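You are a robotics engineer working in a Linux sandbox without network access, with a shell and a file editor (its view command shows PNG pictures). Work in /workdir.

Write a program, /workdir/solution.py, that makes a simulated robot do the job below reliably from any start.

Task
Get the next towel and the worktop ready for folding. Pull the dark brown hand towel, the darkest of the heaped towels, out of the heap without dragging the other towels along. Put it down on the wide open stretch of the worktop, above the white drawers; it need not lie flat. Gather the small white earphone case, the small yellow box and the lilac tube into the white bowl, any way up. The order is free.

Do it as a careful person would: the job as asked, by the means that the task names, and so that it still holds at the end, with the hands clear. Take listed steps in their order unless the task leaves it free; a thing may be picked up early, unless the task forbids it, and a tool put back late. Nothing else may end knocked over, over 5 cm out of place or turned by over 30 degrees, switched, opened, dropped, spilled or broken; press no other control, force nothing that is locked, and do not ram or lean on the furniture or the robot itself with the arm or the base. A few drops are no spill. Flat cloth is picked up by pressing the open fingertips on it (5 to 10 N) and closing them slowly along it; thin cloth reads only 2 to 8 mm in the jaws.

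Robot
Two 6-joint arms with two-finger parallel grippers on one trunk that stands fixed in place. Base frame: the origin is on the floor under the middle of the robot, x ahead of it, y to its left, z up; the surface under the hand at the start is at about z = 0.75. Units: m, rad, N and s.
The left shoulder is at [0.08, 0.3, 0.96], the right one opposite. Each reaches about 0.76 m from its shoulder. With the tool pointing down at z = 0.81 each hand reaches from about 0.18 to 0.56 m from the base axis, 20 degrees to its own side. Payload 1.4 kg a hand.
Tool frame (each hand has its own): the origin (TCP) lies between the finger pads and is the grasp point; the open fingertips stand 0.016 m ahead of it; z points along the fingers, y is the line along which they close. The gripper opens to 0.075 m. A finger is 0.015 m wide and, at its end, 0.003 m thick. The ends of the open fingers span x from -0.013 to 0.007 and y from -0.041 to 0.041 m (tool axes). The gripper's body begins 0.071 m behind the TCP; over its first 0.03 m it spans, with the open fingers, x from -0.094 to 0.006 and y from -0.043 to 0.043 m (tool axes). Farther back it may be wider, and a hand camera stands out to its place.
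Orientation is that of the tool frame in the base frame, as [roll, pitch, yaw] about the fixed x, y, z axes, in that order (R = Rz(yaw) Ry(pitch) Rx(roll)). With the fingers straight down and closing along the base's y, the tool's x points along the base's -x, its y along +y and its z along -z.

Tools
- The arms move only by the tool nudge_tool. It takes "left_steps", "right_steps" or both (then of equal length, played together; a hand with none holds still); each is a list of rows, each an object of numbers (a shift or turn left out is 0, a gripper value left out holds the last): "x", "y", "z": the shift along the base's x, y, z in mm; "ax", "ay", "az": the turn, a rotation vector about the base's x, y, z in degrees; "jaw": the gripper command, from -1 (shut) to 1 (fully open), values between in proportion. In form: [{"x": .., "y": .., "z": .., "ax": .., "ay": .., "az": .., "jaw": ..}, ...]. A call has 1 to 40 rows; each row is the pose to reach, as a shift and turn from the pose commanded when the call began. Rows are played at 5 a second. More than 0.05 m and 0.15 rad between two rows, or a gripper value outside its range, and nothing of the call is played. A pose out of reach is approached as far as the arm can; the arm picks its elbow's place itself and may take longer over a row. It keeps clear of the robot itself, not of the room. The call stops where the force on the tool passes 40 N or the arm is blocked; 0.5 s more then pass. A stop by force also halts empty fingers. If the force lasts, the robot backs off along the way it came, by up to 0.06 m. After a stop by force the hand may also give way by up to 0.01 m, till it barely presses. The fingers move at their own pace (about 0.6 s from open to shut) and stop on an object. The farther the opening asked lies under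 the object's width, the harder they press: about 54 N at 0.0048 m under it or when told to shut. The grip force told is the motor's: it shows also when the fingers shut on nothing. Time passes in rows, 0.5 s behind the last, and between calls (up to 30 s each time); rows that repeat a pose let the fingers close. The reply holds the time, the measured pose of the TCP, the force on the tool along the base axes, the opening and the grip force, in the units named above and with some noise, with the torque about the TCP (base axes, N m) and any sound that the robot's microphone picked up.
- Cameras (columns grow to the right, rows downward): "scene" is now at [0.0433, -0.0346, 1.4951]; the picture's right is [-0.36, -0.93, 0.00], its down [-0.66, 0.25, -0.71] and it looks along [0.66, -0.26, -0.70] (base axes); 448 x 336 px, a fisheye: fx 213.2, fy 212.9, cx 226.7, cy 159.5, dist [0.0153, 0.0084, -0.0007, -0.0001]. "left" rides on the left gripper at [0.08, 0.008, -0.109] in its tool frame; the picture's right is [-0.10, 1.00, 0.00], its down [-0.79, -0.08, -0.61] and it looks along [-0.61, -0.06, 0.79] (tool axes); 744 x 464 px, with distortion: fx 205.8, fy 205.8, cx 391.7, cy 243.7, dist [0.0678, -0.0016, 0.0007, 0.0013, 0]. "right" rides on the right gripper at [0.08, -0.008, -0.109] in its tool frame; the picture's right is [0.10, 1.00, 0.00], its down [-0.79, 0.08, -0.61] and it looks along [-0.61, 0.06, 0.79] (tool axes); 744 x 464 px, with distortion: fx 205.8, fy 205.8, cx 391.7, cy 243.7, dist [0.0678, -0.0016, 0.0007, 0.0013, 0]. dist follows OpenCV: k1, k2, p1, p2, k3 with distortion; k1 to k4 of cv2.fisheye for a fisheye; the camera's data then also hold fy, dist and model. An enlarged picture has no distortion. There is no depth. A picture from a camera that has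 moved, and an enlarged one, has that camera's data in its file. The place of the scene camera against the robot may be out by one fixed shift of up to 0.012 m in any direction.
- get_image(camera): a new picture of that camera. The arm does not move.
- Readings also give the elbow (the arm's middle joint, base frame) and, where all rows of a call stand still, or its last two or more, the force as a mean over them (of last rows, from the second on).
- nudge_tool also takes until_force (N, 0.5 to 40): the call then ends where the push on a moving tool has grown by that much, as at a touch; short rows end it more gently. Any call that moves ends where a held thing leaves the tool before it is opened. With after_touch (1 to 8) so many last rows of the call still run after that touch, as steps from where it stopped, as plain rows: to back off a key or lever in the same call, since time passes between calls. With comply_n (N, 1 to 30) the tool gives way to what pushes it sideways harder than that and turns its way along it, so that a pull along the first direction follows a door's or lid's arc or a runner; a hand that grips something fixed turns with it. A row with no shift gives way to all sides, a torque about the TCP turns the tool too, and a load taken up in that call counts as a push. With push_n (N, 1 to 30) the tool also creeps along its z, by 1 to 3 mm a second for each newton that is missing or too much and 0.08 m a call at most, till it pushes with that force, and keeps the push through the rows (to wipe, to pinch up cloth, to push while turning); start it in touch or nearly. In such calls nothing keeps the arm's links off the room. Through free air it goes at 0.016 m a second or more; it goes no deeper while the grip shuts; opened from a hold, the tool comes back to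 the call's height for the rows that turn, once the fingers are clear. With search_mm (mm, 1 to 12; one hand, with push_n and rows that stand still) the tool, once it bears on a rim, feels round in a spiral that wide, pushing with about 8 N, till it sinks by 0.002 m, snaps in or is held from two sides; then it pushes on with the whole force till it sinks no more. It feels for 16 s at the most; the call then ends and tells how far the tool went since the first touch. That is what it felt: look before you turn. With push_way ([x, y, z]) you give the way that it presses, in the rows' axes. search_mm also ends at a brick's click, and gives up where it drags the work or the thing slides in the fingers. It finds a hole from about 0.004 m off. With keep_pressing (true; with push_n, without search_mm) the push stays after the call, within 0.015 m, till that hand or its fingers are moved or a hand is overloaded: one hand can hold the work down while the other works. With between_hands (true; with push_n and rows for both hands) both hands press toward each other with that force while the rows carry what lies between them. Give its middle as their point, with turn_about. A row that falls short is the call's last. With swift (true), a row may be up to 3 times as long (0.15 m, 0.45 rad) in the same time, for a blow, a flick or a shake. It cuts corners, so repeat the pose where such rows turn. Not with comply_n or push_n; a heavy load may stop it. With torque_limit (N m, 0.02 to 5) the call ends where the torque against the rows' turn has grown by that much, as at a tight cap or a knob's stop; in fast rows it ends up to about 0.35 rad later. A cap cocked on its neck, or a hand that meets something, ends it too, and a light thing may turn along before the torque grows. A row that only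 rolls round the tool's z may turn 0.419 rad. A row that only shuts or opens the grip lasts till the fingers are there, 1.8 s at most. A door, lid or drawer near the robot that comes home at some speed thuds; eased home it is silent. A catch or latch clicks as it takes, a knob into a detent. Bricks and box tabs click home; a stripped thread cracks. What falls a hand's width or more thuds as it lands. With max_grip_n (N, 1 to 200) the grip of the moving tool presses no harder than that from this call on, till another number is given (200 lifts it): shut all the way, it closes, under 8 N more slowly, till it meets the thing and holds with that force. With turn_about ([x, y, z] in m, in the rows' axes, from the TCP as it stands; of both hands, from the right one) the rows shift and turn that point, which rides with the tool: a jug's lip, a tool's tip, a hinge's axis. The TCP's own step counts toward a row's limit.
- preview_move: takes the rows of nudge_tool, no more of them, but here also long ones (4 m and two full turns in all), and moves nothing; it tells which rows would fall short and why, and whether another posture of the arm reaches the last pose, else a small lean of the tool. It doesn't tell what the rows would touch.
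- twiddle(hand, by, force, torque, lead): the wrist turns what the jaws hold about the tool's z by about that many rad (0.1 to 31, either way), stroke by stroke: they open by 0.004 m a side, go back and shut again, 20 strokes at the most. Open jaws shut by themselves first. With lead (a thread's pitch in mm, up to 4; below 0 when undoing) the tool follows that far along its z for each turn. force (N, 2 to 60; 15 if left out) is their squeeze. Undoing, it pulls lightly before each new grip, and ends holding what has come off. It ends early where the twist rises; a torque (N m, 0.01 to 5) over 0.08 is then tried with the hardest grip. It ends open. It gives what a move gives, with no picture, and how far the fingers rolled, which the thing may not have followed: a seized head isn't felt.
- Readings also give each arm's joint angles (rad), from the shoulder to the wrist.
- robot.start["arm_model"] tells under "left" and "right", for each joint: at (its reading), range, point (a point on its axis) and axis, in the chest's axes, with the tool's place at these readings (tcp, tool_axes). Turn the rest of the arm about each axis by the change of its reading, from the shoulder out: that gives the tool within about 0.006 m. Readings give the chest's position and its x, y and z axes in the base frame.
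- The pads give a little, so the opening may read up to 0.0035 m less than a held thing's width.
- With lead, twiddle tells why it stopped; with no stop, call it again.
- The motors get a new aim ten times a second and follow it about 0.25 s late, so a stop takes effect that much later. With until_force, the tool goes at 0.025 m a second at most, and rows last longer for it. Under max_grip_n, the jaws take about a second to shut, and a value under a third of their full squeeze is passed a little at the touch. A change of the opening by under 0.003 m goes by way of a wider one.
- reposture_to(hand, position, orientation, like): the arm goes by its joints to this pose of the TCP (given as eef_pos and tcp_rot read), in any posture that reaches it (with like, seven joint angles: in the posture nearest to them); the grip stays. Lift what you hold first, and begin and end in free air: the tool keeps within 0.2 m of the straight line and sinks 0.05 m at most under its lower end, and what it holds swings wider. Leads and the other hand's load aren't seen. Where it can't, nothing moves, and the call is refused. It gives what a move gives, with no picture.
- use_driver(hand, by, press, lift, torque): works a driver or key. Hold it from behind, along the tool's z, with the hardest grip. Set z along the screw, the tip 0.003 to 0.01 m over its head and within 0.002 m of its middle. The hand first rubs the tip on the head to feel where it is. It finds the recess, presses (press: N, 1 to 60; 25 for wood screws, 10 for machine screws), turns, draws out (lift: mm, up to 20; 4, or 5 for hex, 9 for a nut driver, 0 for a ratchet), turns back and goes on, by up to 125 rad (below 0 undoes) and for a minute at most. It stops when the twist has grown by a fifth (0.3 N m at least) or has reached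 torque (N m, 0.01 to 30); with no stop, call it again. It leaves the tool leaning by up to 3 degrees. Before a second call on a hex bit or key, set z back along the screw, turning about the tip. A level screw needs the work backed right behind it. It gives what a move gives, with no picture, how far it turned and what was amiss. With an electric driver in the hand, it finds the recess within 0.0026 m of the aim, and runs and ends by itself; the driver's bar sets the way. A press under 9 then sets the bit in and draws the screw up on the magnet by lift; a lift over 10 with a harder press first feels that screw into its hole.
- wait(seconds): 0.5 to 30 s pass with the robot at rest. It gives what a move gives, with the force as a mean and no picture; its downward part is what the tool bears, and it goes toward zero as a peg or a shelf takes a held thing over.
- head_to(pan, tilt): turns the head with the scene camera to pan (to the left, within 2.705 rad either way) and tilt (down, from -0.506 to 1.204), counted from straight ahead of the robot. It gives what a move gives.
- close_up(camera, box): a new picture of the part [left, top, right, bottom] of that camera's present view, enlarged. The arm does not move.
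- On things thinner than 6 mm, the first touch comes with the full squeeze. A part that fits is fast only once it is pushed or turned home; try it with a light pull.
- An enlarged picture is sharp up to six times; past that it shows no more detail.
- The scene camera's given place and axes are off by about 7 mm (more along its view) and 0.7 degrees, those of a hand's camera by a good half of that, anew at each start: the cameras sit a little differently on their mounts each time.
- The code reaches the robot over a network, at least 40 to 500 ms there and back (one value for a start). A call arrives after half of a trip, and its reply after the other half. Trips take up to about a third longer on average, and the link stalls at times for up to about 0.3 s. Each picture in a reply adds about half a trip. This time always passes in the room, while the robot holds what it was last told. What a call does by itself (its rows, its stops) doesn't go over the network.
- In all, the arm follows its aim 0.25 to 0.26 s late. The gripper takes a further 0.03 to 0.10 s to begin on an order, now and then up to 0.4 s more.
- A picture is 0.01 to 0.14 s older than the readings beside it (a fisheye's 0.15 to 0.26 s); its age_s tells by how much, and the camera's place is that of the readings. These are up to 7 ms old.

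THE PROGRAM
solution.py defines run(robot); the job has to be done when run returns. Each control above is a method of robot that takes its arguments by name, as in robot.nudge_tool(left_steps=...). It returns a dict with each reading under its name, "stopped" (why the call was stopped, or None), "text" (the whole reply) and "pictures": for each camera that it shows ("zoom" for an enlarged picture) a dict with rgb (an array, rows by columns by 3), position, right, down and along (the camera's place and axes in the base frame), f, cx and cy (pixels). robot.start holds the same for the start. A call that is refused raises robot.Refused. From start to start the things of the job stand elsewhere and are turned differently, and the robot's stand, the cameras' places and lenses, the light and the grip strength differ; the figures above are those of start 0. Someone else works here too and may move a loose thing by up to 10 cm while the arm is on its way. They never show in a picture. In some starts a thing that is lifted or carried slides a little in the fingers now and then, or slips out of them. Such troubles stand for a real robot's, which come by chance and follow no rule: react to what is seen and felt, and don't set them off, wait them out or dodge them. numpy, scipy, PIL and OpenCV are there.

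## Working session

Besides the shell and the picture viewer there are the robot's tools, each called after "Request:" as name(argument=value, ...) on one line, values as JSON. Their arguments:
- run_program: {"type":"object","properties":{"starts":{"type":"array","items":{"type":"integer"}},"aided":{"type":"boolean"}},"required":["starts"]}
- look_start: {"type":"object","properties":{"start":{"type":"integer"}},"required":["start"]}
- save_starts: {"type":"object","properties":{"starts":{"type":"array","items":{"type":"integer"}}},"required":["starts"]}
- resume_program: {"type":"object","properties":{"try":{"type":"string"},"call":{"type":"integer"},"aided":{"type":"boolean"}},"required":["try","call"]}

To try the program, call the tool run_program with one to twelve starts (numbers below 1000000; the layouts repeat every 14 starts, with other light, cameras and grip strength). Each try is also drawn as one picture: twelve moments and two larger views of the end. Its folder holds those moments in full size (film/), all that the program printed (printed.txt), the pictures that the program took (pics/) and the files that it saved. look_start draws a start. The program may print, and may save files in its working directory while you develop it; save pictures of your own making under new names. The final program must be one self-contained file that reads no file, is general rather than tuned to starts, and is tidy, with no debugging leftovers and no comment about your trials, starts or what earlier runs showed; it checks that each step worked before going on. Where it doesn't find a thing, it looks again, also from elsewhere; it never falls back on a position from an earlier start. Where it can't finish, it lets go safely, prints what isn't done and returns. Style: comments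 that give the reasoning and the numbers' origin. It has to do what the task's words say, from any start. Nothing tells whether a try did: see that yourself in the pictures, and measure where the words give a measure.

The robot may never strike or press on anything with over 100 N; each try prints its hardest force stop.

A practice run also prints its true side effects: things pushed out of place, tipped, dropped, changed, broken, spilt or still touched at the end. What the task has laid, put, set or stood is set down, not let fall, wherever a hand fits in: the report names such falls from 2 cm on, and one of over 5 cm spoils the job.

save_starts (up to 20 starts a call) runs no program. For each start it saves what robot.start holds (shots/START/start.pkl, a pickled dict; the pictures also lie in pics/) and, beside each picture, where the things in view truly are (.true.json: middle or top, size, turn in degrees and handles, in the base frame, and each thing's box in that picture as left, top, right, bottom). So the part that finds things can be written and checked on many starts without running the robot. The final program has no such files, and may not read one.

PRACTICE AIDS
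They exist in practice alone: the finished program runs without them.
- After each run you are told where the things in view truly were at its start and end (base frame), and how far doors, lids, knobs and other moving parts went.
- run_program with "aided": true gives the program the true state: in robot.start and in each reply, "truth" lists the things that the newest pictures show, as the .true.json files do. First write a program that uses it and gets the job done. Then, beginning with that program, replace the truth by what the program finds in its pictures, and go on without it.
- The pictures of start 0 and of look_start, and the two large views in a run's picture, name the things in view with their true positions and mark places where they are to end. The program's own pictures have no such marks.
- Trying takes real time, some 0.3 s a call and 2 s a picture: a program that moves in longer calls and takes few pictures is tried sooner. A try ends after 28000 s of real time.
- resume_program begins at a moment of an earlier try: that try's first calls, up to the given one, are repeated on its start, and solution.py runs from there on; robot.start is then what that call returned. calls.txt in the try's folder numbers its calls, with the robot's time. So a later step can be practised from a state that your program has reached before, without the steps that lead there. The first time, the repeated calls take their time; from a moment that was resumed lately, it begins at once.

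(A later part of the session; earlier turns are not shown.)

```bash
cd /workdir && cat src/40_plan.py src/90_debug.py; ls runs | tail -30; ls dev
```

```text
# ------------------------------------------------------------------ grasps and releases

Block = namedtuple("Block", "kind xy yaw top")           # a thing in the way of the fingers
Grasp = namedtuple("Grasp", "pose yaw shape opening cost")   # shape: the Kind, turned as held
Release = namedtuple("Release", "hover pose block")

HOVER = 0.12          # from this height the hand camera sees 12 cm all round the thing
BOWL_HOVER = 0.89     # TCP height at which a held thing clears the rim by 4 cm or more


def hand_points(opening):
    """Points on the fingers, the body and the camera, in tool axes; the first four are the tips."""
    # z, the x of the finger's slanted edge and its thickness: given at both ends, taken
    # as even between them.
    sections = ((0.016, -0.013, 0.003), (-0.005, -0.022, 0.009), (-0.026, -0.036, 0.015),
                (-0.048, -0.055, 0.021), (-0.071, -0.094, 0.028))
    half = [(x, opening / 2 + thick, z) for z, edge, thick in sections for x in (edge, 0.007)]
    half += [(0.007, 0.043, -0.1), (0.06, 0.03, -0.118), (0.1, 0.03, -0.09), (0.115, 0.03, -0.115)]
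    return np.array([(x, side * y, z) for x, y, z in half for side in (1, -1)])


def underside(kind):
    """A grid of points on the face that a thing lies on, its length along x."""
    return np.array(list(product(np.linspace(-0.45, 0.45, 5) * kind.length,
                                 np.linspace(-0.45, 0.45, 3) * kind.width)))


def ground(xy, bowl, blocks, margin):
    """The height of what stands at these places, everything widened by a margin."""
    off_middle = length(xy - bowl.xy)
    up_the_wall = np.clip((off_middle + margin - FLOOR_RADIUS) / (RIM_RADIUS - FLOOR_RADIUS), 0, 1)
    # The wall curves up from the flat floor; the power is read off pictures of the bowl.
    shell = FLOOR_HEIGHT + (RIM_HEIGHT - FLOOR_HEIGHT) * up_the_wall ** 1.5
    height = np.where(off_middle < RIM_RADIUS + margin + 0.003, shell, 0)
    for kind, middle, yaw, top in blocks:
        local = np.abs(turned(xy - middle, -yaw)) - margin
        over = (local[..., 0] < kind.length / 2) & (local[..., 1] < kind.width / 2)
        height = np.maximum(height, top * over)
    return height


def bowl_pitch(side, bowl):
    """By how much that hand must lean to reach into the bowl; infinite if it cannot."""
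    distance, yaw = from_shoulder(side, bowl.xy)
    pose = reach_out(side, distance - 0.01, yaw, TABLE + 0.03)
    pitch = np.arccos(-pose.axes[2, 2]) if pose else np.inf
    return pitch if pitch < 1.1 else np.inf


def against_robot(points):
    """How far points reach into the room that the arms keep round the chest and shoulders.

    The figures are where preview_move stops the hand, rounded outward.
    """
    x, y, z = np.moveaxis(points, -1, 0)
    chest = np.minimum(0.17 - x, 0.872 - z)
    shoulder = np.minimum(0.07 - np.hypot(x - 0.06, np.abs(y) - 0.3), 1.05 - z)
    return np.maximum(np.maximum(chest, shoulder).max(-1), 0)


def plan_grasp(side, kind, seen, bowl, blocks, present=None):
    """That hand's best way to take a thing, across its width or else end to end; or None.

    Pitch keeps the pads flat on the thing and is even wanted where the hand must lean
    at the bowl, so that the thing arrives about level.  Roll makes one finger miss the
    thing's foot and is used only for reach or room.
    """
    flip, pitch, roll = np.radians(list(product((0, 180), range(-40, 31, 10), range(-30, 31, 6)))).T
    lean = bowl_pitch(side, bowl)
    awkward = (0.7 * lean + 0.6 * np.abs(pitch - min(0.6 * lean, 0.35))
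               + 0.05 / kind.height * np.abs(roll))
    ways = ((kind, 0.0, 0.0), (kind._replace(length=kind.width, width=kind.length), np.pi / 2, 0.3))
    # Room on each side of the thing: 17 mm if there is space, as the aim may be 8 mm off.
    rooms = ((0.017, 0.0), (0.011, 0.15), (0.007, 0.4))
    found = []
    for (shape, turn, bulk), (room, worry) in product(ways, rooms):
        opening, yaw = shape.width + 2 * room, seen.yaw + turn + flip
        if opening > FULL_OPENING:
            continue
        axes = aimed(yaw, pitch, roll)
        points = hand_points(opening) @ axes.transpose(0, 2, 1)
        xyz = at(np.tile(seen.xy, (len(axes), 1)), TABLE - points[:, :4, 2].min(1))
        points += xyz[:, None]
        clash = (TABLE + ground(points[..., :2], bowl, blocks, 0.007) - points[..., 2]).max(1)
        squeeze = np.maximum(against_robot(points), against_robot(points + HOVER * UP))
        joints, spare = inverse(side, xyz, axes)
        spare = np.minimum(spare, inverse(side, xyz + HOVER * UP, axes)[1])
        cost = (awkward + bulk + worry + 60 * np.maximum(clash, 0) + 100 * squeeze
                + 0.1 * np.abs(joints[:, 5]) + 2 * np.maximum(0.15 - spare, 0))
        if present is not None:     # a change of plan costs a new look
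            cost += 0.8 * Rotation.from_matrix(axes @ present.T).magnitude()
        cost[(spare < 0.03) | (squeeze > 0.015)] = np.inf
        i = cost.argmin()
        found.append(Grasp(Pose(xyz[i], axes[i]), yaw[i], shape, opening, cost[i]))
    best = min(found, key=lambda grasp: grasp.cost)
    return best if best.cost < np.inf else None


def plan_release(side, kind, held, bowl, blocks, present=None):
    """Where in the bowl a held thing comes to rest with the least fall, or None.

    `held` is its underside in tool axes.  Each pose is lowered till the thing or the hand
    meets the bowl or its contents; the gap then left under the thing is the fall.
    """
    _, outward = from_shoulder(side, bowl.xy)
    turn, pitch, along, across = np.array(list(product(
        np.radians(range(-30, 31, 15)), np.radians(range(0, 61, 4)),
        (-0.03, -0.02, -0.01, 0, 0.01), np.arange(-0.04, 0.041, 0.005)))).T
    yaw = outward + turn
    axes = aimed(yaw, pitch)
    thing = held @ axes.transpose(0, 2, 1)
    hand = hand_points(kind.width + 0.008) @ axes.transpose(0, 2, 1)
    middle = bowl.xy + direction(yaw) * along[:, None] + direction(yaw + np.pi / 2) * across[:, None]
    xy = middle - thing[..., :2].mean(1)
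    under = ground(xy[:, None] + thing[..., :2], bowl, blocks, 0) - thing[..., 2]
    tips = ground(xy[:, None] + hand[:, :8, :2], bowl, blocks, 0) - hand[:, :8, 2]
    rest = ground(xy[:, None] + hand[:, 8:, :2], bowl, blocks, 0.01) - hand[:, 8:, 2] + 0.005
    high = np.max([under.max(1), tips.max(1), rest.max(1)], axis=0)
    fall = high - under.mean(1)
    bottom = high + thing[..., 2].mean(1)
    cost = (fall + 0.3 * bottom + 0.012 * pitch + 0.004 * np.abs(turn)
            + 0.6 * np.maximum(np.hypot(along, across) - 0.025, 0))
    if not blocks:              # the first thing leaves half of the floor to the second
        cost += 0.6 * np.abs(np.abs(across) - 0.02)
    if present is not None:
        cost += 0.03 * Rotation.from_matrix(axes @ present.T).magnitude()
    # 3 mm too low, so that the thing is sure to bear on something; that is about 1 N.
    xyz = at(xy, bowl.foot + high - 0.003)
    # The way in slants a little, as the arm reaches less far higher up.
    hover = at(xy - 0.025 * direction(yaw), BOWL_HOVER + bowl.foot - TABLE)
    spare = np.minimum(inverse(side, xyz, axes)[1], inverse(side, hover, axes)[1])
    cost += 0.05 * np.maximum(0.2 - spare, 0)
    cost[spare < 0.03] = np.inf
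    i = cost.argmin()
    if cost[i] == np.inf:
        return None
    block = Block(kind, middle[i] - bowl.xy, yaw[i], bottom[i] - fall[i] / 2 + kind.height)
    return Release(Pose(hover[i], axes[i]), Pose(xyz[i], axes[i]), block)


def raised(pose, height):
    return Pose(pose.xyz + height * UP, pose.axes)




# ================================================================== development logging
import time as _time
_LOG = open("log.txt", "w")
_T0 = _time.time()
np.set_printoptions(precision=3, suppress=True, linewidth=200)
_STATE = {"truth": {}, "t": 0}
def _log(*a):
    print(f"[{_STATE['t']:6.1f} r{_time.time()-_T0:5.0f}]", *a, file=_LOG, flush=True)
def _fmt(v):
    if isinstance(v, Kind): return v.name.split()[-1]
    if isinstance(v, Arm): return v.side
    if isinstance(v, Pose):
        z = v.axes[:, 2]; return f"P({v.xyz} lean {np.degrees(np.arccos(np.clip(-z[2],-1,1))):.0f} hd {np.degrees(np.arctan2(-v.axes[0,1], v.axes[1,1])):.0f})"
    if isinstance(v, dict): return "pic" if "rgb" in v else "dict"
    if isinstance(v, tuple): return "(" + ", ".join(map(_fmt, v)) + ")"
    if isinstance(v, list): return "[" + ", ".join(map(_fmt, v)) + "]"
    if isinstance(v, (float, np.floating)): return f"{v:.3f}"
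    if isinstance(v, np.ndarray): return str(v) if v.size < 5 else "arr"
    if isinstance(v, Job): return ""
    return str(v)
def _wrap(owner, name):
    f = owner[name] if isinstance(owner, dict) else getattr(owner, name)
    def g(*a, **k):
        r = f(*a, **k); _log(name, *[_fmt(x) for x in a], "->", _fmt(r)); return r
    if isinstance(owner, dict): owner[name] = g
    else: setattr(owner, name, g)
for _n in ("find_thing", "find_bowl", "find_hem", "plan_grasp", "plan_release"): _wrap(globals(), _n)
for _n in ("choose_spot", "towel_lies_at", "straddle", "search"): _wrap(Job, _n)
class _Spy:
    def __init__(s, r): s._r = r; s.start = r.start; s.Refused = r.Refused; s.n = 0
    def __getattr__(s, name):
        def f(**k):
            rep = getattr(s._r, name)(**k); s.n += 1
            _STATE["t"] = rep.get("time_s", _STATE["t"])
            if name == "nudge_tool":
                h = "left" if "left_steps" in k else "right"
                _log(f"#{s.n}", h, len(k[h + "_steps"]), "rows at", np.array(rep[h + "_eef_pos"]), "w", rep[h + "_width"], "g", rep[h + "_finger_force"], "F", rep[h + "_ft_force"], rep["stopped"] or "", rep.get("sound") or "")
            else:
                _log(f"#{s.n}", name, k)
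            for t in rep.get("truth", []):
                if any(w in t["name"] for w in ("earphone", "yellow pl", "lilac hand", "white bowl", "towel")) and "centre" in t:
                    old = _STATE["truth"].get(t["name"])
                    if old is None or np.linalg.norm(np.array(old) - t["centre"]) > 0.003:
                        _log("      TRUTH", t["name"], t["centre"], "yaw", t.get("yaw"), "tilt", t.get("tilt")); _STATE["truth"][t["name"]] = t["centre"]
            return rep
        return f
_run = run
def run(robot):
    if NO_TOWEL:
        Job.move_towel = lambda self: (self.find_towel(), self.choose_spot("right"))
    if NO_THINGS:
        Job.gather = Job.survey
    _run(_Spy(robot))
006_start16
006_start17
006_start18
006_start19
006_start20
006_start21
006_start22
006_start23
006_start24
006_start26
007_start0
007_start1
007_start10
007_start12
007_start13
007_start2
007_start3
007_start4
007_start5
007_start7
007_start8
007_start9
008_start10
009_start10
010_start0
010_start10
010_start11
010_start3
010_start4
010_start6
base.py
camerr.py
colours.py
exp1.py
exp2.py
exp3.py
exp4.py
exp5.py
fake.py
false.pkl
feat.pkl
geo.py
mont.py
moves.py
prev.json
t_body.py
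t_body2.py
t_body3.py
t_case.py
t_false.py
t_false2.py
t_false3.py
t_false4.py
t_floor.py
t_kin.py
t_see.py
tab.py
test_see.py
truth.py
v1.py
v2.py
v3.py
v4.py
v5.py
v6.py
v7.py
v8.py
v9.py
```

```bash
cd /workdir && grep -n "" runs/010_start4/log.txt | sed -n '/find_hem/,$p' | cut -c1-220 | head -80; echo ------; cut -c1-200 runs/010_start6/log.txt | head -60
```

```text
128:[  96.4 r  163] find_hem pic [ 0.402 -0.375] 0.400 -> ([ 0.671 -0.293], 2.957, 3.421)
129:[  98.4 r  164] #56 head_to {'pan': -0.3, 'tilt': 0.9}
130:[  98.4 r  166] #57 get_image {'camera': 'scene'}
131:[  98.4 r  166] choose_spot  right -> [ 0.605 -0.005]
132:[  99.8 r  167] #58 right 1 rows at [ 0.037 -0.597  1.02 ] w 0.075 g 0.0 F [-0.2, -1.0, 0.3]  
133:[ 104.6 r  173] #59 right 20 rows at [ 0.648 -0.366  0.932] w 0.075 g 0.0 F [-14.6, 0.3, -3.1]  
134:[ 104.6 r  173]       TRUTH slate grey hand towel [0.616, -0.473, 0.816] yaw None tilt None
135:[ 104.6 r  173]       TRUTH dark mauve bath towel [0.643, -0.544, 0.792] yaw None tilt None
136:[ 104.6 r  173]       TRUTH mauve grey bath towel [0.684, -0.62, 0.827] yaw None tilt None
137:[ 105.8 r  175] #60 right 2 rows at [ 0.67  -0.293  0.922] w 0.075 g 0.1 F [3.9, -1.0, 1.0]  
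138:[ 105.8 r  177] #61 get_image {'camera': 'right'}
139:[ 105.8 r  177] find_hem pic [ 0.671 -0.293] 0.080 -> ([ 0.704 -0.296], 2.992, 3.485)
140:[ 107.6 r  179] #62 right 3 rows at [ 0.707 -0.292  0.846] w 0.075 g 0.1 F [9.8, -0.2, 1.0]  
141:[ 107.6 r  180] #63 get_image {'camera': 'right'}
142:[ 107.6 r  180] find_hem pic [ 0.704 -0.296] 0.050 -> ([ 0.7   -0.296], 2.964, 3.326)
143:[ 110.4 r  208] #64 right 8 rows at [ 0.713 -0.301  0.787] w 0.075 g 0.1 F [-10.6, 0.5, 8.0]  
144:[ 110.4 r  208]       TRUTH dark brown hand towel [0.742, -0.401, 0.763] yaw None tilt None
145:[ 118.5 r  372] #65 right 6 rows at [ 0.715 -0.311  0.786] w 0.0081 g 26.5 F [-6.0, -1.6, 5.7]  
146:[ 118.5 r  372]       TRUTH dark brown hand towel [0.748, -0.397, 0.763] yaw None tilt None
147:[ 118.5 r  372]       TRUTH slate grey hand towel [0.619, -0.471, 0.815] yaw None tilt None
148:[ 123.5 r  535] #66 right 20 rows at [ 0.706 -0.302  1.154] w 0.0073 g 23.6 F [10.3, -1.1, 4.7]  
149:[ 123.5 r  535]       TRUTH dark brown hand towel [0.746, -0.353, 0.914] yaw None tilt None
150:[ 123.5 r  535]       TRUTH slate grey hand towel [0.618, -0.467, 0.808] yaw None tilt None
151:[ 123.5 r  535]       TRUTH dark mauve bath towel [0.643, -0.535, 0.788] yaw None tilt None
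152:[ 125.4 r  591] #67 right 5 rows at [ 0.713 -0.304  1.247] w 0.0073 g 22.7 F [-10.3, -0.2, -10.8]  
153:[ 125.4 r  591]       TRUTH dark brown hand towel [0.749, -0.352, 0.993] yaw None tilt None
154:[ 127.2 r  640] #68 wait {'seconds': 1}
155:[ 127.2 r  640]       TRUTH dark brown hand towel [0.75, -0.351, 0.999] yaw None tilt None
156:[ 131.2 r  733] #69 right 16 rows at [ 0.706 -0.301  0.872] w 0.0073 g 23.4 F [7.6, -0.3, 2.0]  
157:[ 131.2 r  733]       TRUTH dark brown hand towel [0.756, -0.321, 0.794] yaw None tilt None
158:[ 131.2 r  733]       TRUTH slate grey hand towel [0.617, -0.464, 0.806] yaw None tilt None
159:[ 131.2 r  733]       TRUTH dark mauve bath towel [0.645, -0.53, 0.784] yaw None tilt None
160:[ 131.2 r  733]       TRUTH mauve grey bath towel [0.688, -0.616, 0.817] yaw None tilt None
161:[ 133.0 r  775] #70 wait {'seconds': 1}
162:[ 137.9 r  979] #71 right 20 rows at [ 0.133 -0.656  0.974] w 0.0065 g 19.3 F [2.4, 1.2, -0.9]  
163:[ 137.9 r  979]       TRUTH dark brown hand towel [0.333, -0.546, 0.846] yaw None tilt None
164:[ 139.3 r 1019] #72 right 3 rows at [ 0.035 -0.6    1.   ] w 0.0061 g 17.3 F [1.2, -5.0, 0.2]  
165:[ 139.3 r 1019]       TRUTH dark brown hand towel [0.208, -0.508, 0.829] yaw None tilt None
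166:[ 140.7 r 1048] #73 head_to {'pan': np.float64(-0.00826427465965116), 'tilt': 0.85}
167:[ 140.7 r 1048]       TRUTH dark brown hand towel [0.215, -0.512, 0.828] yaw None tilt None
168:[ 140.7 r 1057] #74 close_up {'camera': 'scene', 'box': [117, 50, 337, 270]}
169:[ 140.7 r 1057] towel_lies_at  [ 0.605 -0.005] -> False
170:[ 142.9 r 1075] #75 head_to {'pan': -0.75, 'tilt': 0.85}
171:[ 142.9 r 1078] #76 close_up {'camera': 'scene', 'box': [117, 50, 337, 270]}
172:[ 142.9 r 1078] find_hem pic [ 0.402 -0.375] 0.400 -> ([ 0.196 -0.685], -1.288, 3.052)
173:[ 144.8 r 1115] #77 right 1 rows at [ 0.029 -0.6    1.002] w 0.0747 g 0.1 F [-0.1, -3.2, 1.0]  
174:[ 144.8 r 1115]       TRUTH dark brown hand towel [0.556, -0.398, 0.453] yaw None tilt None
175:[ 146.8 r 1146] #78 right 6 rows at [ 0.185 -0.683  0.904] w 0.0747 g 0.1 F [0.3, -0.1, -0.1]  
176:[ 146.8 r 1146]       TRUTH dark brown hand towel [0.402, -0.403, 0.43] yaw None tilt None
177:[ 146.8 r 1146]       TRUTH slate grey hand towel [0.522, -0.524, 0.782] yaw None tilt None
178:[ 146.8 r 1151] #79 get_image {'camera': 'right'}
179:[ 146.8 r 1151]       TRUTH dark brown hand towel [0.413, -0.403, 0.429] yaw None tilt None
180:[ 146.8 r 1151] find_hem pic [ 0.196 -0.685] 0.080 -> None
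181:[ 148.4 r 1169] #80 right 1 rows at [ 0.187 -0.684  0.904] w 0.0496 g 0.1 F [-1.7, 2.6, -0.2]  
182:[ 148.4 r 1169]       TRUTH dark brown hand towel [0.421, -0.401, 0.428] yaw None tilt None
183:[ 149.8 r 1183] #81 right 3 rows at [ 0.169 -0.63   0.944] w 0.0496 g 0.1 F [0.9, -5.4, 0.7]  
184:[ 149.8 r 1183]       TRUTH dark brown hand towel [0.431, -0.403, 0.427] yaw None tilt None
185:[ 151.3 r 1196] #82 right 4 rows at [ 0.042 -0.601  1.011] w 0.0496 g 0.1 F [0.9, 2.0, -2.7]  
186:[ 151.3 r 1196]       TRUTH dark brown hand towel [0.445, -0.407, 0.427] yaw None tilt None
187:[ 153.1 r 1209] #83 head_to {'pan': np.float64(-0.00826427465965116), 'tilt': 0.85}
188:[ 153.1 r 1209]       TRUTH dark brown hand towel [0.449, -0.41, 0.427] yaw None tilt None
189:[ 153.1 r 1212] #84 close_up {'camera': 'scene', 'box': [117, 50, 337, 270]}
190:[ 153.1 r 1212]       TRUTH dark brown hand towel [0.444, -0.408, 0.427] yaw None tilt None
191:[ 153.1 r 1212] towel_lies_at  [ 0.605 -0.005] -> False
192:[ 155.3 r 1226] #85 head_to {'pan': -0.75, 'tilt': 0.85}
193:[ 155.3 r 1228] #86 close_up {'camera': 'scene', 'box': [117, 50, 337, 270]}
194:[ 155.3 r 1228] find_hem pic [ 0.402 -0.375] 0.400 -> ([ 0.382 -0.666], 0.000, 2.286)
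195:[ 157.4 r 1229] #87 head_to {'pan': -0.1, 'tilt': 0.85}
196:[ 157.4 r 1231] #88 close_up {'camera': 'scene', 'box': [117, 50, 337, 270]}
197:[ 157.4 r 1231] find_hem pic [ 0.547 -0.055] 0.400 -> ([ 0.471 -0.34 ], -3.071, 1.796)
198:[ 160.0 r 1233] #89 head_to {'pan': -1.3, 'tilt': 0.85}
199:[ 160.0 r 1235] #90 close_up {'camera': 'scene', 'box': [117, 50, 337, 270]}
200:[ 160.0 r 1235] find_hem pic [ 0.147 -0.53 ] 0.400 -> ([ 0.273 -0.665], 0.000, 2.619)
201:[ 163.0 r 1237] #91 head_to {'pan': 0.55, 'tilt': 0.85}
202:[ 163.0 r 1238] #92 close_up {'camera': 'scene', 'box': [117, 50, 337, 270]}
203:[ 163.0 r 1238] find_hem pic [0.469 0.287] 0.400 -> None
204:[ 164.6 r 1239] #93 right 1 rows at [ 0.041 -0.601  1.013] w 0.0747 g 0.1 F [0.4, -2.0, -0.7]  
205:[ 168.2 r 1244] #94 right 14 rows at [ 0.274 -0.668  0.915] w 0.0747 g 0.0 F [-0.1, -0.1, 0.4]  
206:[ 168.2 r 1244]       TRUTH dark mauve bath towel [0.559, -0.536, 0.782] yaw None tilt None
207:[ 168.2 r 1246] #95 get_image {'camera': 'right'}
------
[   3.4 r    3] #1 right 14 rows at [ 0.035 -0.598  1.02 ] w 0.0749 g 0.1 F [1.2, 3.1, -3.6]  
[   3.4 r    3]       TRUTH dark brown hand towel [0.274, -0.77, 0.763] yaw None tilt None
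[   3.4 r    3]       TRUTH white earphone case [0.268, -0.255, 0.763] yaw 116.0 tilt 0
[   3.4 r    3]       TRUTH white bowl [0.473, 0.094, 0.781] yaw 142.0 tilt 0
[   3.4 r    3]       TRUTH yellow plaster box [0.351, -0.108, 0.763] yaw 174.0 tilt 0
[   3.4 r    3]       TRUTH lilac hand cream tube [0.373, -0.229, 0.758] yaw 76.0 tilt 0
[   3.4 r    3]       TRUTH slate grey hand towel [0.136, -0.734, 0.816] yaw None tilt None
[   3.4 r    3]       TRUTH dark mauve bath towel [0.105, -0.804, 0.792] yaw None tilt None
[   3.4 r    3]       TRUTH mauve grey bath towel [0.081, -0.887, 0.827] yaw None tilt None
[   3.4 r    3]       TRUTH face towel carton [-0.312, -0.752, 0.789] yaw -135.0 tilt 0
[   5.2 r    5] #2 left 6 rows at [0.235 0.45  1.017] w 0.0749 g 0.2 F [2.3, 0.0, 0.4]  
[   6.5 r    7] #3 head_to {'pan': -0.1, 'tilt': 0.95}
[   6.5 r    8] #4 close_up {'camera': 'scene', 'box': [117, 50, 337, 270]}
[   6.5 r   11] find_bowl pic [0.35 0.  ] 0.500 -> ([0.48  0.105], 0.750, 0.915)
[   6.5 r   14] find_thing pic case [0.35 0.  ] 0.500 ([0.48  0.105], 0.750, 0.915) -> ([ 0.273 -0.248], 1.937, 1.151)
[   6.5 r   15] find_thing pic box [0.35 0.  ] 0.500 ([0.48  0.105], 0.750, 0.915) -> ([ 0.358 -0.101], 1.466, 0.933)
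[   6.5 r   15] find_thing pic tube [0.35 0.  ] 0.500 ([0.48  0.105], 0.750, 0.915) -> ([ 0.377 -0.221], 2.880, 0.926)
[   6.5 r   15] plan_grasp right case ([ 0.273 -0.248], 1.937, 1.151) ([0.48  0.105], 0.750, 0.915) [(box, [ 0.358 -0.101], 1.466, 0.026), (tube, [ 0.377 -0.221], 2.880, 0.016)] None -> (P([ 0.273 -0.
[   6.5 r   15] plan_grasp left case ([ 0.273 -0.248], 1.937, 1.151) ([0.48  0.105], 0.750, 0.915) [(box, [ 0.358 -0.101], 1.466, 0.026), (tube, [ 0.377 -0.221], 2.880, 0.016)] None -> (P([ 0.273 -0.2
[   6.5 r   15] plan_grasp left case ([ 0.273 -0.248], 1.937, 1.151) ([0.48  0.105], 0.750, 0.915) [(box, [ 0.358 -0.101], 1.466, 0.026), (tube, [ 0.377 -0.221], 2.880, 0.016)] None -> (P([ 0.273 -0.2
[  11.3 r   19] #5 left 1 rows at [0.235 0.45  1.017] w 0.065 g 0.0 F [-0.8, -0.8, -0.1]  
[  15.9 r   27] #6 left 20 rows at [ 0.36  -0.172  0.913] w 0.065 g 0.0 F [-8.6, 13.8, -3.3]  
[  17.1 r   29] #7 left 3 rows at [ 0.271 -0.249  0.892] w 0.065 g 0.0 F [3.4, -8.2, 0.8]  
[  17.1 r   32] #8 get_image {'camera': 'left'}
[  17.1 r   32] find_thing pic case [ 0.273 -0.248] 0.130 ([0.48  0.105], 0.750, 0.915) -> ([ 0.257 -0.277], 1.937, 1.072)
[  17.1 r   32] plan_grasp left case ([ 0.257 -0.277], 1.937, 1.072) ([0.48  0.105], 0.750, 0.915) [(box, [ 0.358 -0.101], 1.466, 0.026), (tube, [ 0.377 -0.221], 2.880, 0.016)] arr -> (P([ 0.257 -0.27
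[  18.6 r   33] #9 left 1 rows at [ 0.271 -0.249  0.893] w 0.0741 g 0.0 F [0.4, -1.8, 0.1]  
[  22.3 r   37] #10 left 15 rows at [ 0.258 -0.275  0.892] w 0.0741 g 0.1 F [0.3, -0.4, 0.0]  
[  22.3 r   39] #11 get_image {'camera': 'left'}
[  22.3 r   39] find_thing pic case [ 0.257 -0.277] 0.130 ([0.48  0.105], 0.750, 0.915) -> ([ 0.257 -0.277], 1.990, 0.958)
[  22.3 r   39] plan_grasp left case ([ 0.257 -0.277], 1.990, 0.958) ([0.48  0.105], 0.750, 0.915) [(box, [ 0.358 -0.101], 1.466, 0.026), (tube, [ 0.377 -0.221], 2.880, 0.016)] arr -> (P([ 0.257 -0.27
[  24.2 r   41] #12 left 4 rows at [ 0.258 -0.279  0.854] w 0.0741 g 0.0 F [-2.9, 5.3, 1.7]  
[  24.2 r   43] #13 get_image {'camera': 'left'}
[  24.2 r   43] find_thing pic case [ 0.257 -0.277] 0.040 -> ([ 0.255 -0.276], 1.990, 0.981)
[  24.2 r   43] plan_grasp left case ([ 0.255 -0.276], 1.990, 0.981) ([0.48  0.105], 0.750, 0.915) [(box, [ 0.358 -0.101], 1.466, 0.026), (tube, [ 0.377 -0.221], 2.880, 0.016)] arr -> (P([ 0.255 -0.27
[  26.3 r   45] #14 left 6 rows at [ 0.257 -0.289  0.819] w 0.0737 g 0.1 F [-2.2, 4.9, 7.8]  
[  26.3 r   45]       TRUTH white earphone case [0.269, -0.271, 0.763] yaw 115.0 tilt 0
[  26.3 r   47] #15 get_image {'camera': 'left'}
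[  26.3 r   47] find_thing pic case [ 0.255 -0.276] 0.040 -> ([ 0.258 -0.292], 1.990, 1.047)
[  26.3 r   47] straddle  left case -> ((P([ 0.255 -0.276  0.783] lean 31 hd 33), 6.702, case, 0.074, 1.600), -0.001)
[  32.0 r   53] #16 left 3 rows at [ 0.26  -0.288  0.805] w 0.0 g 0.1 F [-2.3, 3.8, 3.7]  
[  32.0 r   53]       TRUTH white earphone case [0.284, -0.292, 0.763] yaw 116.0 tilt 0
[  33.4 r   55] #17 left 4 rows at [ 0.249 -0.258  0.881] w 0.0 g 0.1 F [2.6, -6.4, -0.2]  
[  33.4 r   55]       TRUTH white earphone case [0.278, -0.278, 0.763] yaw 115.0 tilt 0
[  38.0 r   61] #18 left 20 rows at [0.341 0.395 0.999] w 0.0 g 0.1 F [4.6, 1.6, 2.6]  
[  39.2 r   63] #19 left 3 rows at [0.24  0.449 1.014] w 0.0 g 0.0 F [4.0, 1.9, 2.7]  
[  40.3 r   64] #20 head_to {'pan': -0.1, 'tilt': 0.95}
[  40.3 r   65] #21 close_up {'camera': 'scene', 'box': [117, 50, 337, 270]}
[  40.3 r   66] find_bowl pic [0.35 0.  ] 0.500 -> ([0.478 0.106], 0.751, 0.903)
[  40.3 r   67] find_thing pic case [0.35 0.  ] 0.500 ([0.478 0.106], 0.751, 0.903) -> ([ 0.282 -0.271], 1.885, 1.168)
[  40.3 r   67] find_thing pic box [0.35 0.  ] 0.500 ([0.478 0.106], 0.751, 0.903) -> ([ 0.357 -0.101], 1.466, 0.928)
[  40.3 r   68] find_thing pic tube [0.35 0.  ] 0.500 ([0.478 0.106], 0.751, 0.903) -> ([ 0.375 -0.221], 2.932, 0.923)
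[  40.3 r   68] plan_grasp right case ([ 0.282 -0.271], 1.885, 1.168) ([0.478 0.106], 0.751, 0.903) [(box, [ 0.357 -0.101], 1.466, 0.026), (tube, [ 0.375 -0.221], 2.932, 0.016)] None -> (P([ 0.282 -0.
[  40.3 r   68] plan_grasp left case ([ 0.282 -0.271], 1.885, 1.168) ([0.478 0.106], 0.751, 0.903) [(box, [ 0.357 -0.101], 1.466, 0.026), (tube, [ 0.375 -0.221], 2.932, 0.016)] None -> (P([ 0.282 -0.2
[  40.3 r   68] plan_grasp right case ([ 0.282 -0.271], 1.885, 1.168) ([0.478 0.106], 0.751, 0.903) [(box, [ 0.357 -0.101], 1.466, 0.026), (tube, [ 0.375 -0.221], 2.932, 0.016)] None -> (P([ 0.282 -0.
[  44.4 r   71] #22 right 1 rows at [ 0.035 -0.599  1.021] w 0.065 g 0.0 F [-0.3, -1.3, 1.5]  
[  47.6 r   76] #23 right 13 rows at [ 0.283 -0.269  0.889] w 0.065 g 0.1 F [5.5, -0.5, 0.5]  
[  47.6 r   77] #24 get_image {'camera': 'right'}
[  47.6 r   78] find_thing pic case [ 0.282 -0.271] 0.130 ([0.478 0.106], 0.751, 0.903) -> ([ 0.277 -0.286], 1.937, 1.150)
[  47.6 r   78] find_thing pic tube [ 0.375 -0.221] 0.040 ([0.478 0.106], 0.751, 0.903) -> ([ 0.363 -0.232], 2.932, 0.929)
```

```bash
cd /workdir && grep plan_grasp runs/010_start6/log.txt | sed 's/\[(.*)\]//' | cut -c1-260 | head -20; grep -n "plan_release" runs/010_start6/log.txt | sed 's/.*->//' | cut -c1-250 | head
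```

```text
[   6.5 r   15] plan_grasp right case ([ 0.273 -0.248], 1.937, 1.151) ([0.48  0.105], 0.750, 0.915)  None -> (P([ 0.273 -0.248  0.767] lean 10 hd -69), 5.079, case, 0.065, 0.457)
[   6.5 r   15] plan_grasp left case ([ 0.273 -0.248], 1.937, 1.151) ([0.48  0.105], 0.750, 0.915)  None -> (P([ 0.273 -0.248  0.767] lean 30 hd -69), 5.079, case, 0.065, 0.432)
[   6.5 r   15] plan_grasp left case ([ 0.273 -0.248], 1.937, 1.151) ([0.48  0.105], 0.750, 0.915)  None -> (P([ 0.273 -0.248  0.767] lean 30 hd -69), 5.079, case, 0.065, 0.432)
[  17.1 r   32] plan_grasp left case ([ 0.257 -0.277], 1.937, 1.072) ([0.48  0.105], 0.750, 0.915)  arr -> (P([ 0.257 -0.277  0.786] lean 36 hd 32), 6.650, case, 0.074, 3.205)
[  22.3 r   39] plan_grasp left case ([ 0.257 -0.277], 1.990, 0.958) ([0.48  0.105], 0.750, 0.915)  arr -> (P([ 0.257 -0.277  0.783] lean 31 hd 33), 6.702, case, 0.074, 1.759)
[  24.2 r   43] plan_grasp left case ([ 0.255 -0.276], 1.990, 0.981) ([0.48  0.105], 0.750, 0.915)  arr -> (P([ 0.255 -0.276  0.783] lean 31 hd 33), 6.702, case, 0.074, 1.600)
[  40.3 r   68] plan_grasp right case ([ 0.282 -0.271], 1.885, 1.168) ([0.478 0.106], 0.751, 0.903)  None -> (P([ 0.282 -0.271  0.767] lean 10 hd -72), 5.027, case, 0.065, 0.451)
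[  40.3 r   68] plan_grasp left case ([ 0.282 -0.271], 1.885, 1.168) ([0.478 0.106], 0.751, 0.903)  None -> (P([ 0.282 -0.271  0.786] lean 31 hd 24), 6.597, case, 0.074, 1.673)
[  40.3 r   68] plan_grasp right case ([ 0.282 -0.271], 1.885, 1.168) ([0.478 0.106], 0.751, 0.903)  None -> (P([ 0.282 -0.271  0.767] lean 10 hd -72), 5.027, case, 0.065, 0.451)
[  47.6 r   78] plan_grasp right case ([ 0.277 -0.286], 1.937, 1.150) ([0.478 0.106], 0.751, 0.903)  arr -> (P([ 0.277 -0.286  0.767] lean 10 hd -69), 5.079, case, 0.065, 0.481)
[  49.8 r   83] plan_grasp right case ([ 0.276 -0.281], 1.937, 1.024) ([0.478 0.106], 0.751, 0.903)  arr -> (P([ 0.276 -0.281  0.767] lean 10 hd -69), 5.079, case, 0.065, 0.442)
[  68.3 r  115] plan_grasp right box ([ 0.357 -0.101], 1.466, 0.928) ([0.478 0.106], 0.751, 0.903)  None -> (P([ 0.357 -0.101  0.767] lean 10 hd 84), 1.466, box, 0.062, 0.403)
[  68.3 r  115] plan_grasp left box ([ 0.357 -0.101], 1.466, 0.928) ([0.478 0.106], 0.751, 0.903)  None -> (P([ 0.357 -0.101  0.767] lean 10 hd -96), 4.608, box, 0.062, 0.246)
[  75.1 r  124] plan_grasp left box ([ 0.357 -0.101], 1.466, 0.928) ([0.478 0.106], 0.751, 0.903)  None -> (P([ 0.357 -0.101  0.767] lean 10 hd -96), 4.608, box, 0.062, 0.246)
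[  81.8 r  134] plan_grasp left box ([ 0.348 -0.123], 1.466, 0.955) ([0.478 0.106], 0.751, 0.903)  arr -> (P([ 0.348 -0.123  0.767] lean 20 hd -96), 4.608, box, 0.062, 0.418)
[  83.8 r  138] plan_grasp left box ([ 0.345 -0.127], 1.466, 0.690) ([0.478 0.106], 0.751, 0.903)  arr -> (P([ 0.345 -0.127  0.767] lean 20 hd -96), 4.608, box, 0.062, 0.278)
[ 101.8 r  175] plan_grasp right tube ([ 0.367 -0.253], 2.880, 0.932) ([0.478 0.106], 0.751, 0.903) [] None -> (P([ 0.367 -0.253  0.767] lean 10 hd -15), 6.021, tube, 0.055, 0.358)
[ 101.8 r  175] plan_grasp left tube ([ 0.367 -0.253], 2.880, 0.932) ([0.478 0.106], 0.751, 0.903) [] None -> (P([ 0.367 -0.253  0.779] lean 41 hd -31), 6.021, tube, 0.055, 2.013)
[ 105.0 r  179] plan_grasp right tube ([ 0.367 -0.253], 2.880, 0.932) ([0.478 0.106], 0.751, 0.903) [] None -> (P([ 0.367 -0.253  0.767] lean 10 hd -15), 6.021, tube, 0.055, 0.358)
[ 109.6 r  187] plan_grasp right tube ([ 0.367 -0.232], 2.932, 0.936) ([0.478 0.106], 0.751, 0.903) [] arr -> (P([ 0.367 -0.232  0.767] lean 10 hd -12), 6.074, tube, 0.055, 0.402)
 (P([0.444 0.101 0.89 ] lean 24 hd 44), P([0.462 0.118 0.779] lean 24 hd 44), (case, [-0.014  0.014], 0.770, 0.038))
 (P([0.445 0.095 0.89 ] lean 24 hd 44), P([0.463 0.112 0.779] lean 24 hd 44), (case, [-0.014  0.014], 0.763, 0.038))
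 (P([0.458 0.084 0.89 ] lean 20 hd -10), P([0.482 0.08  0.787] lean 20 hd -10), (box, [-0.004 -0.025], -0.173, 0.036))
 (P([0.446 0.066 0.891] lean 20 hd -12), P([0.471 0.061 0.791] lean 20 hd -12), (box, [-0.006 -0.029], -0.210, 0.038))
 (P([0.436 0.099 0.89 ] lean 24 hd 44), P([0.454 0.117 0.803] lean 24 hd 44), (tube, [-0.025  0.011], 0.770, 0.049))
 (P([0.439 0.088 0.89 ] lean 24 hd 44), P([0.457 0.105 0.803] lean 24 hd 44), (tube, [-0.021  0.008], 0.761, 0.048))
```

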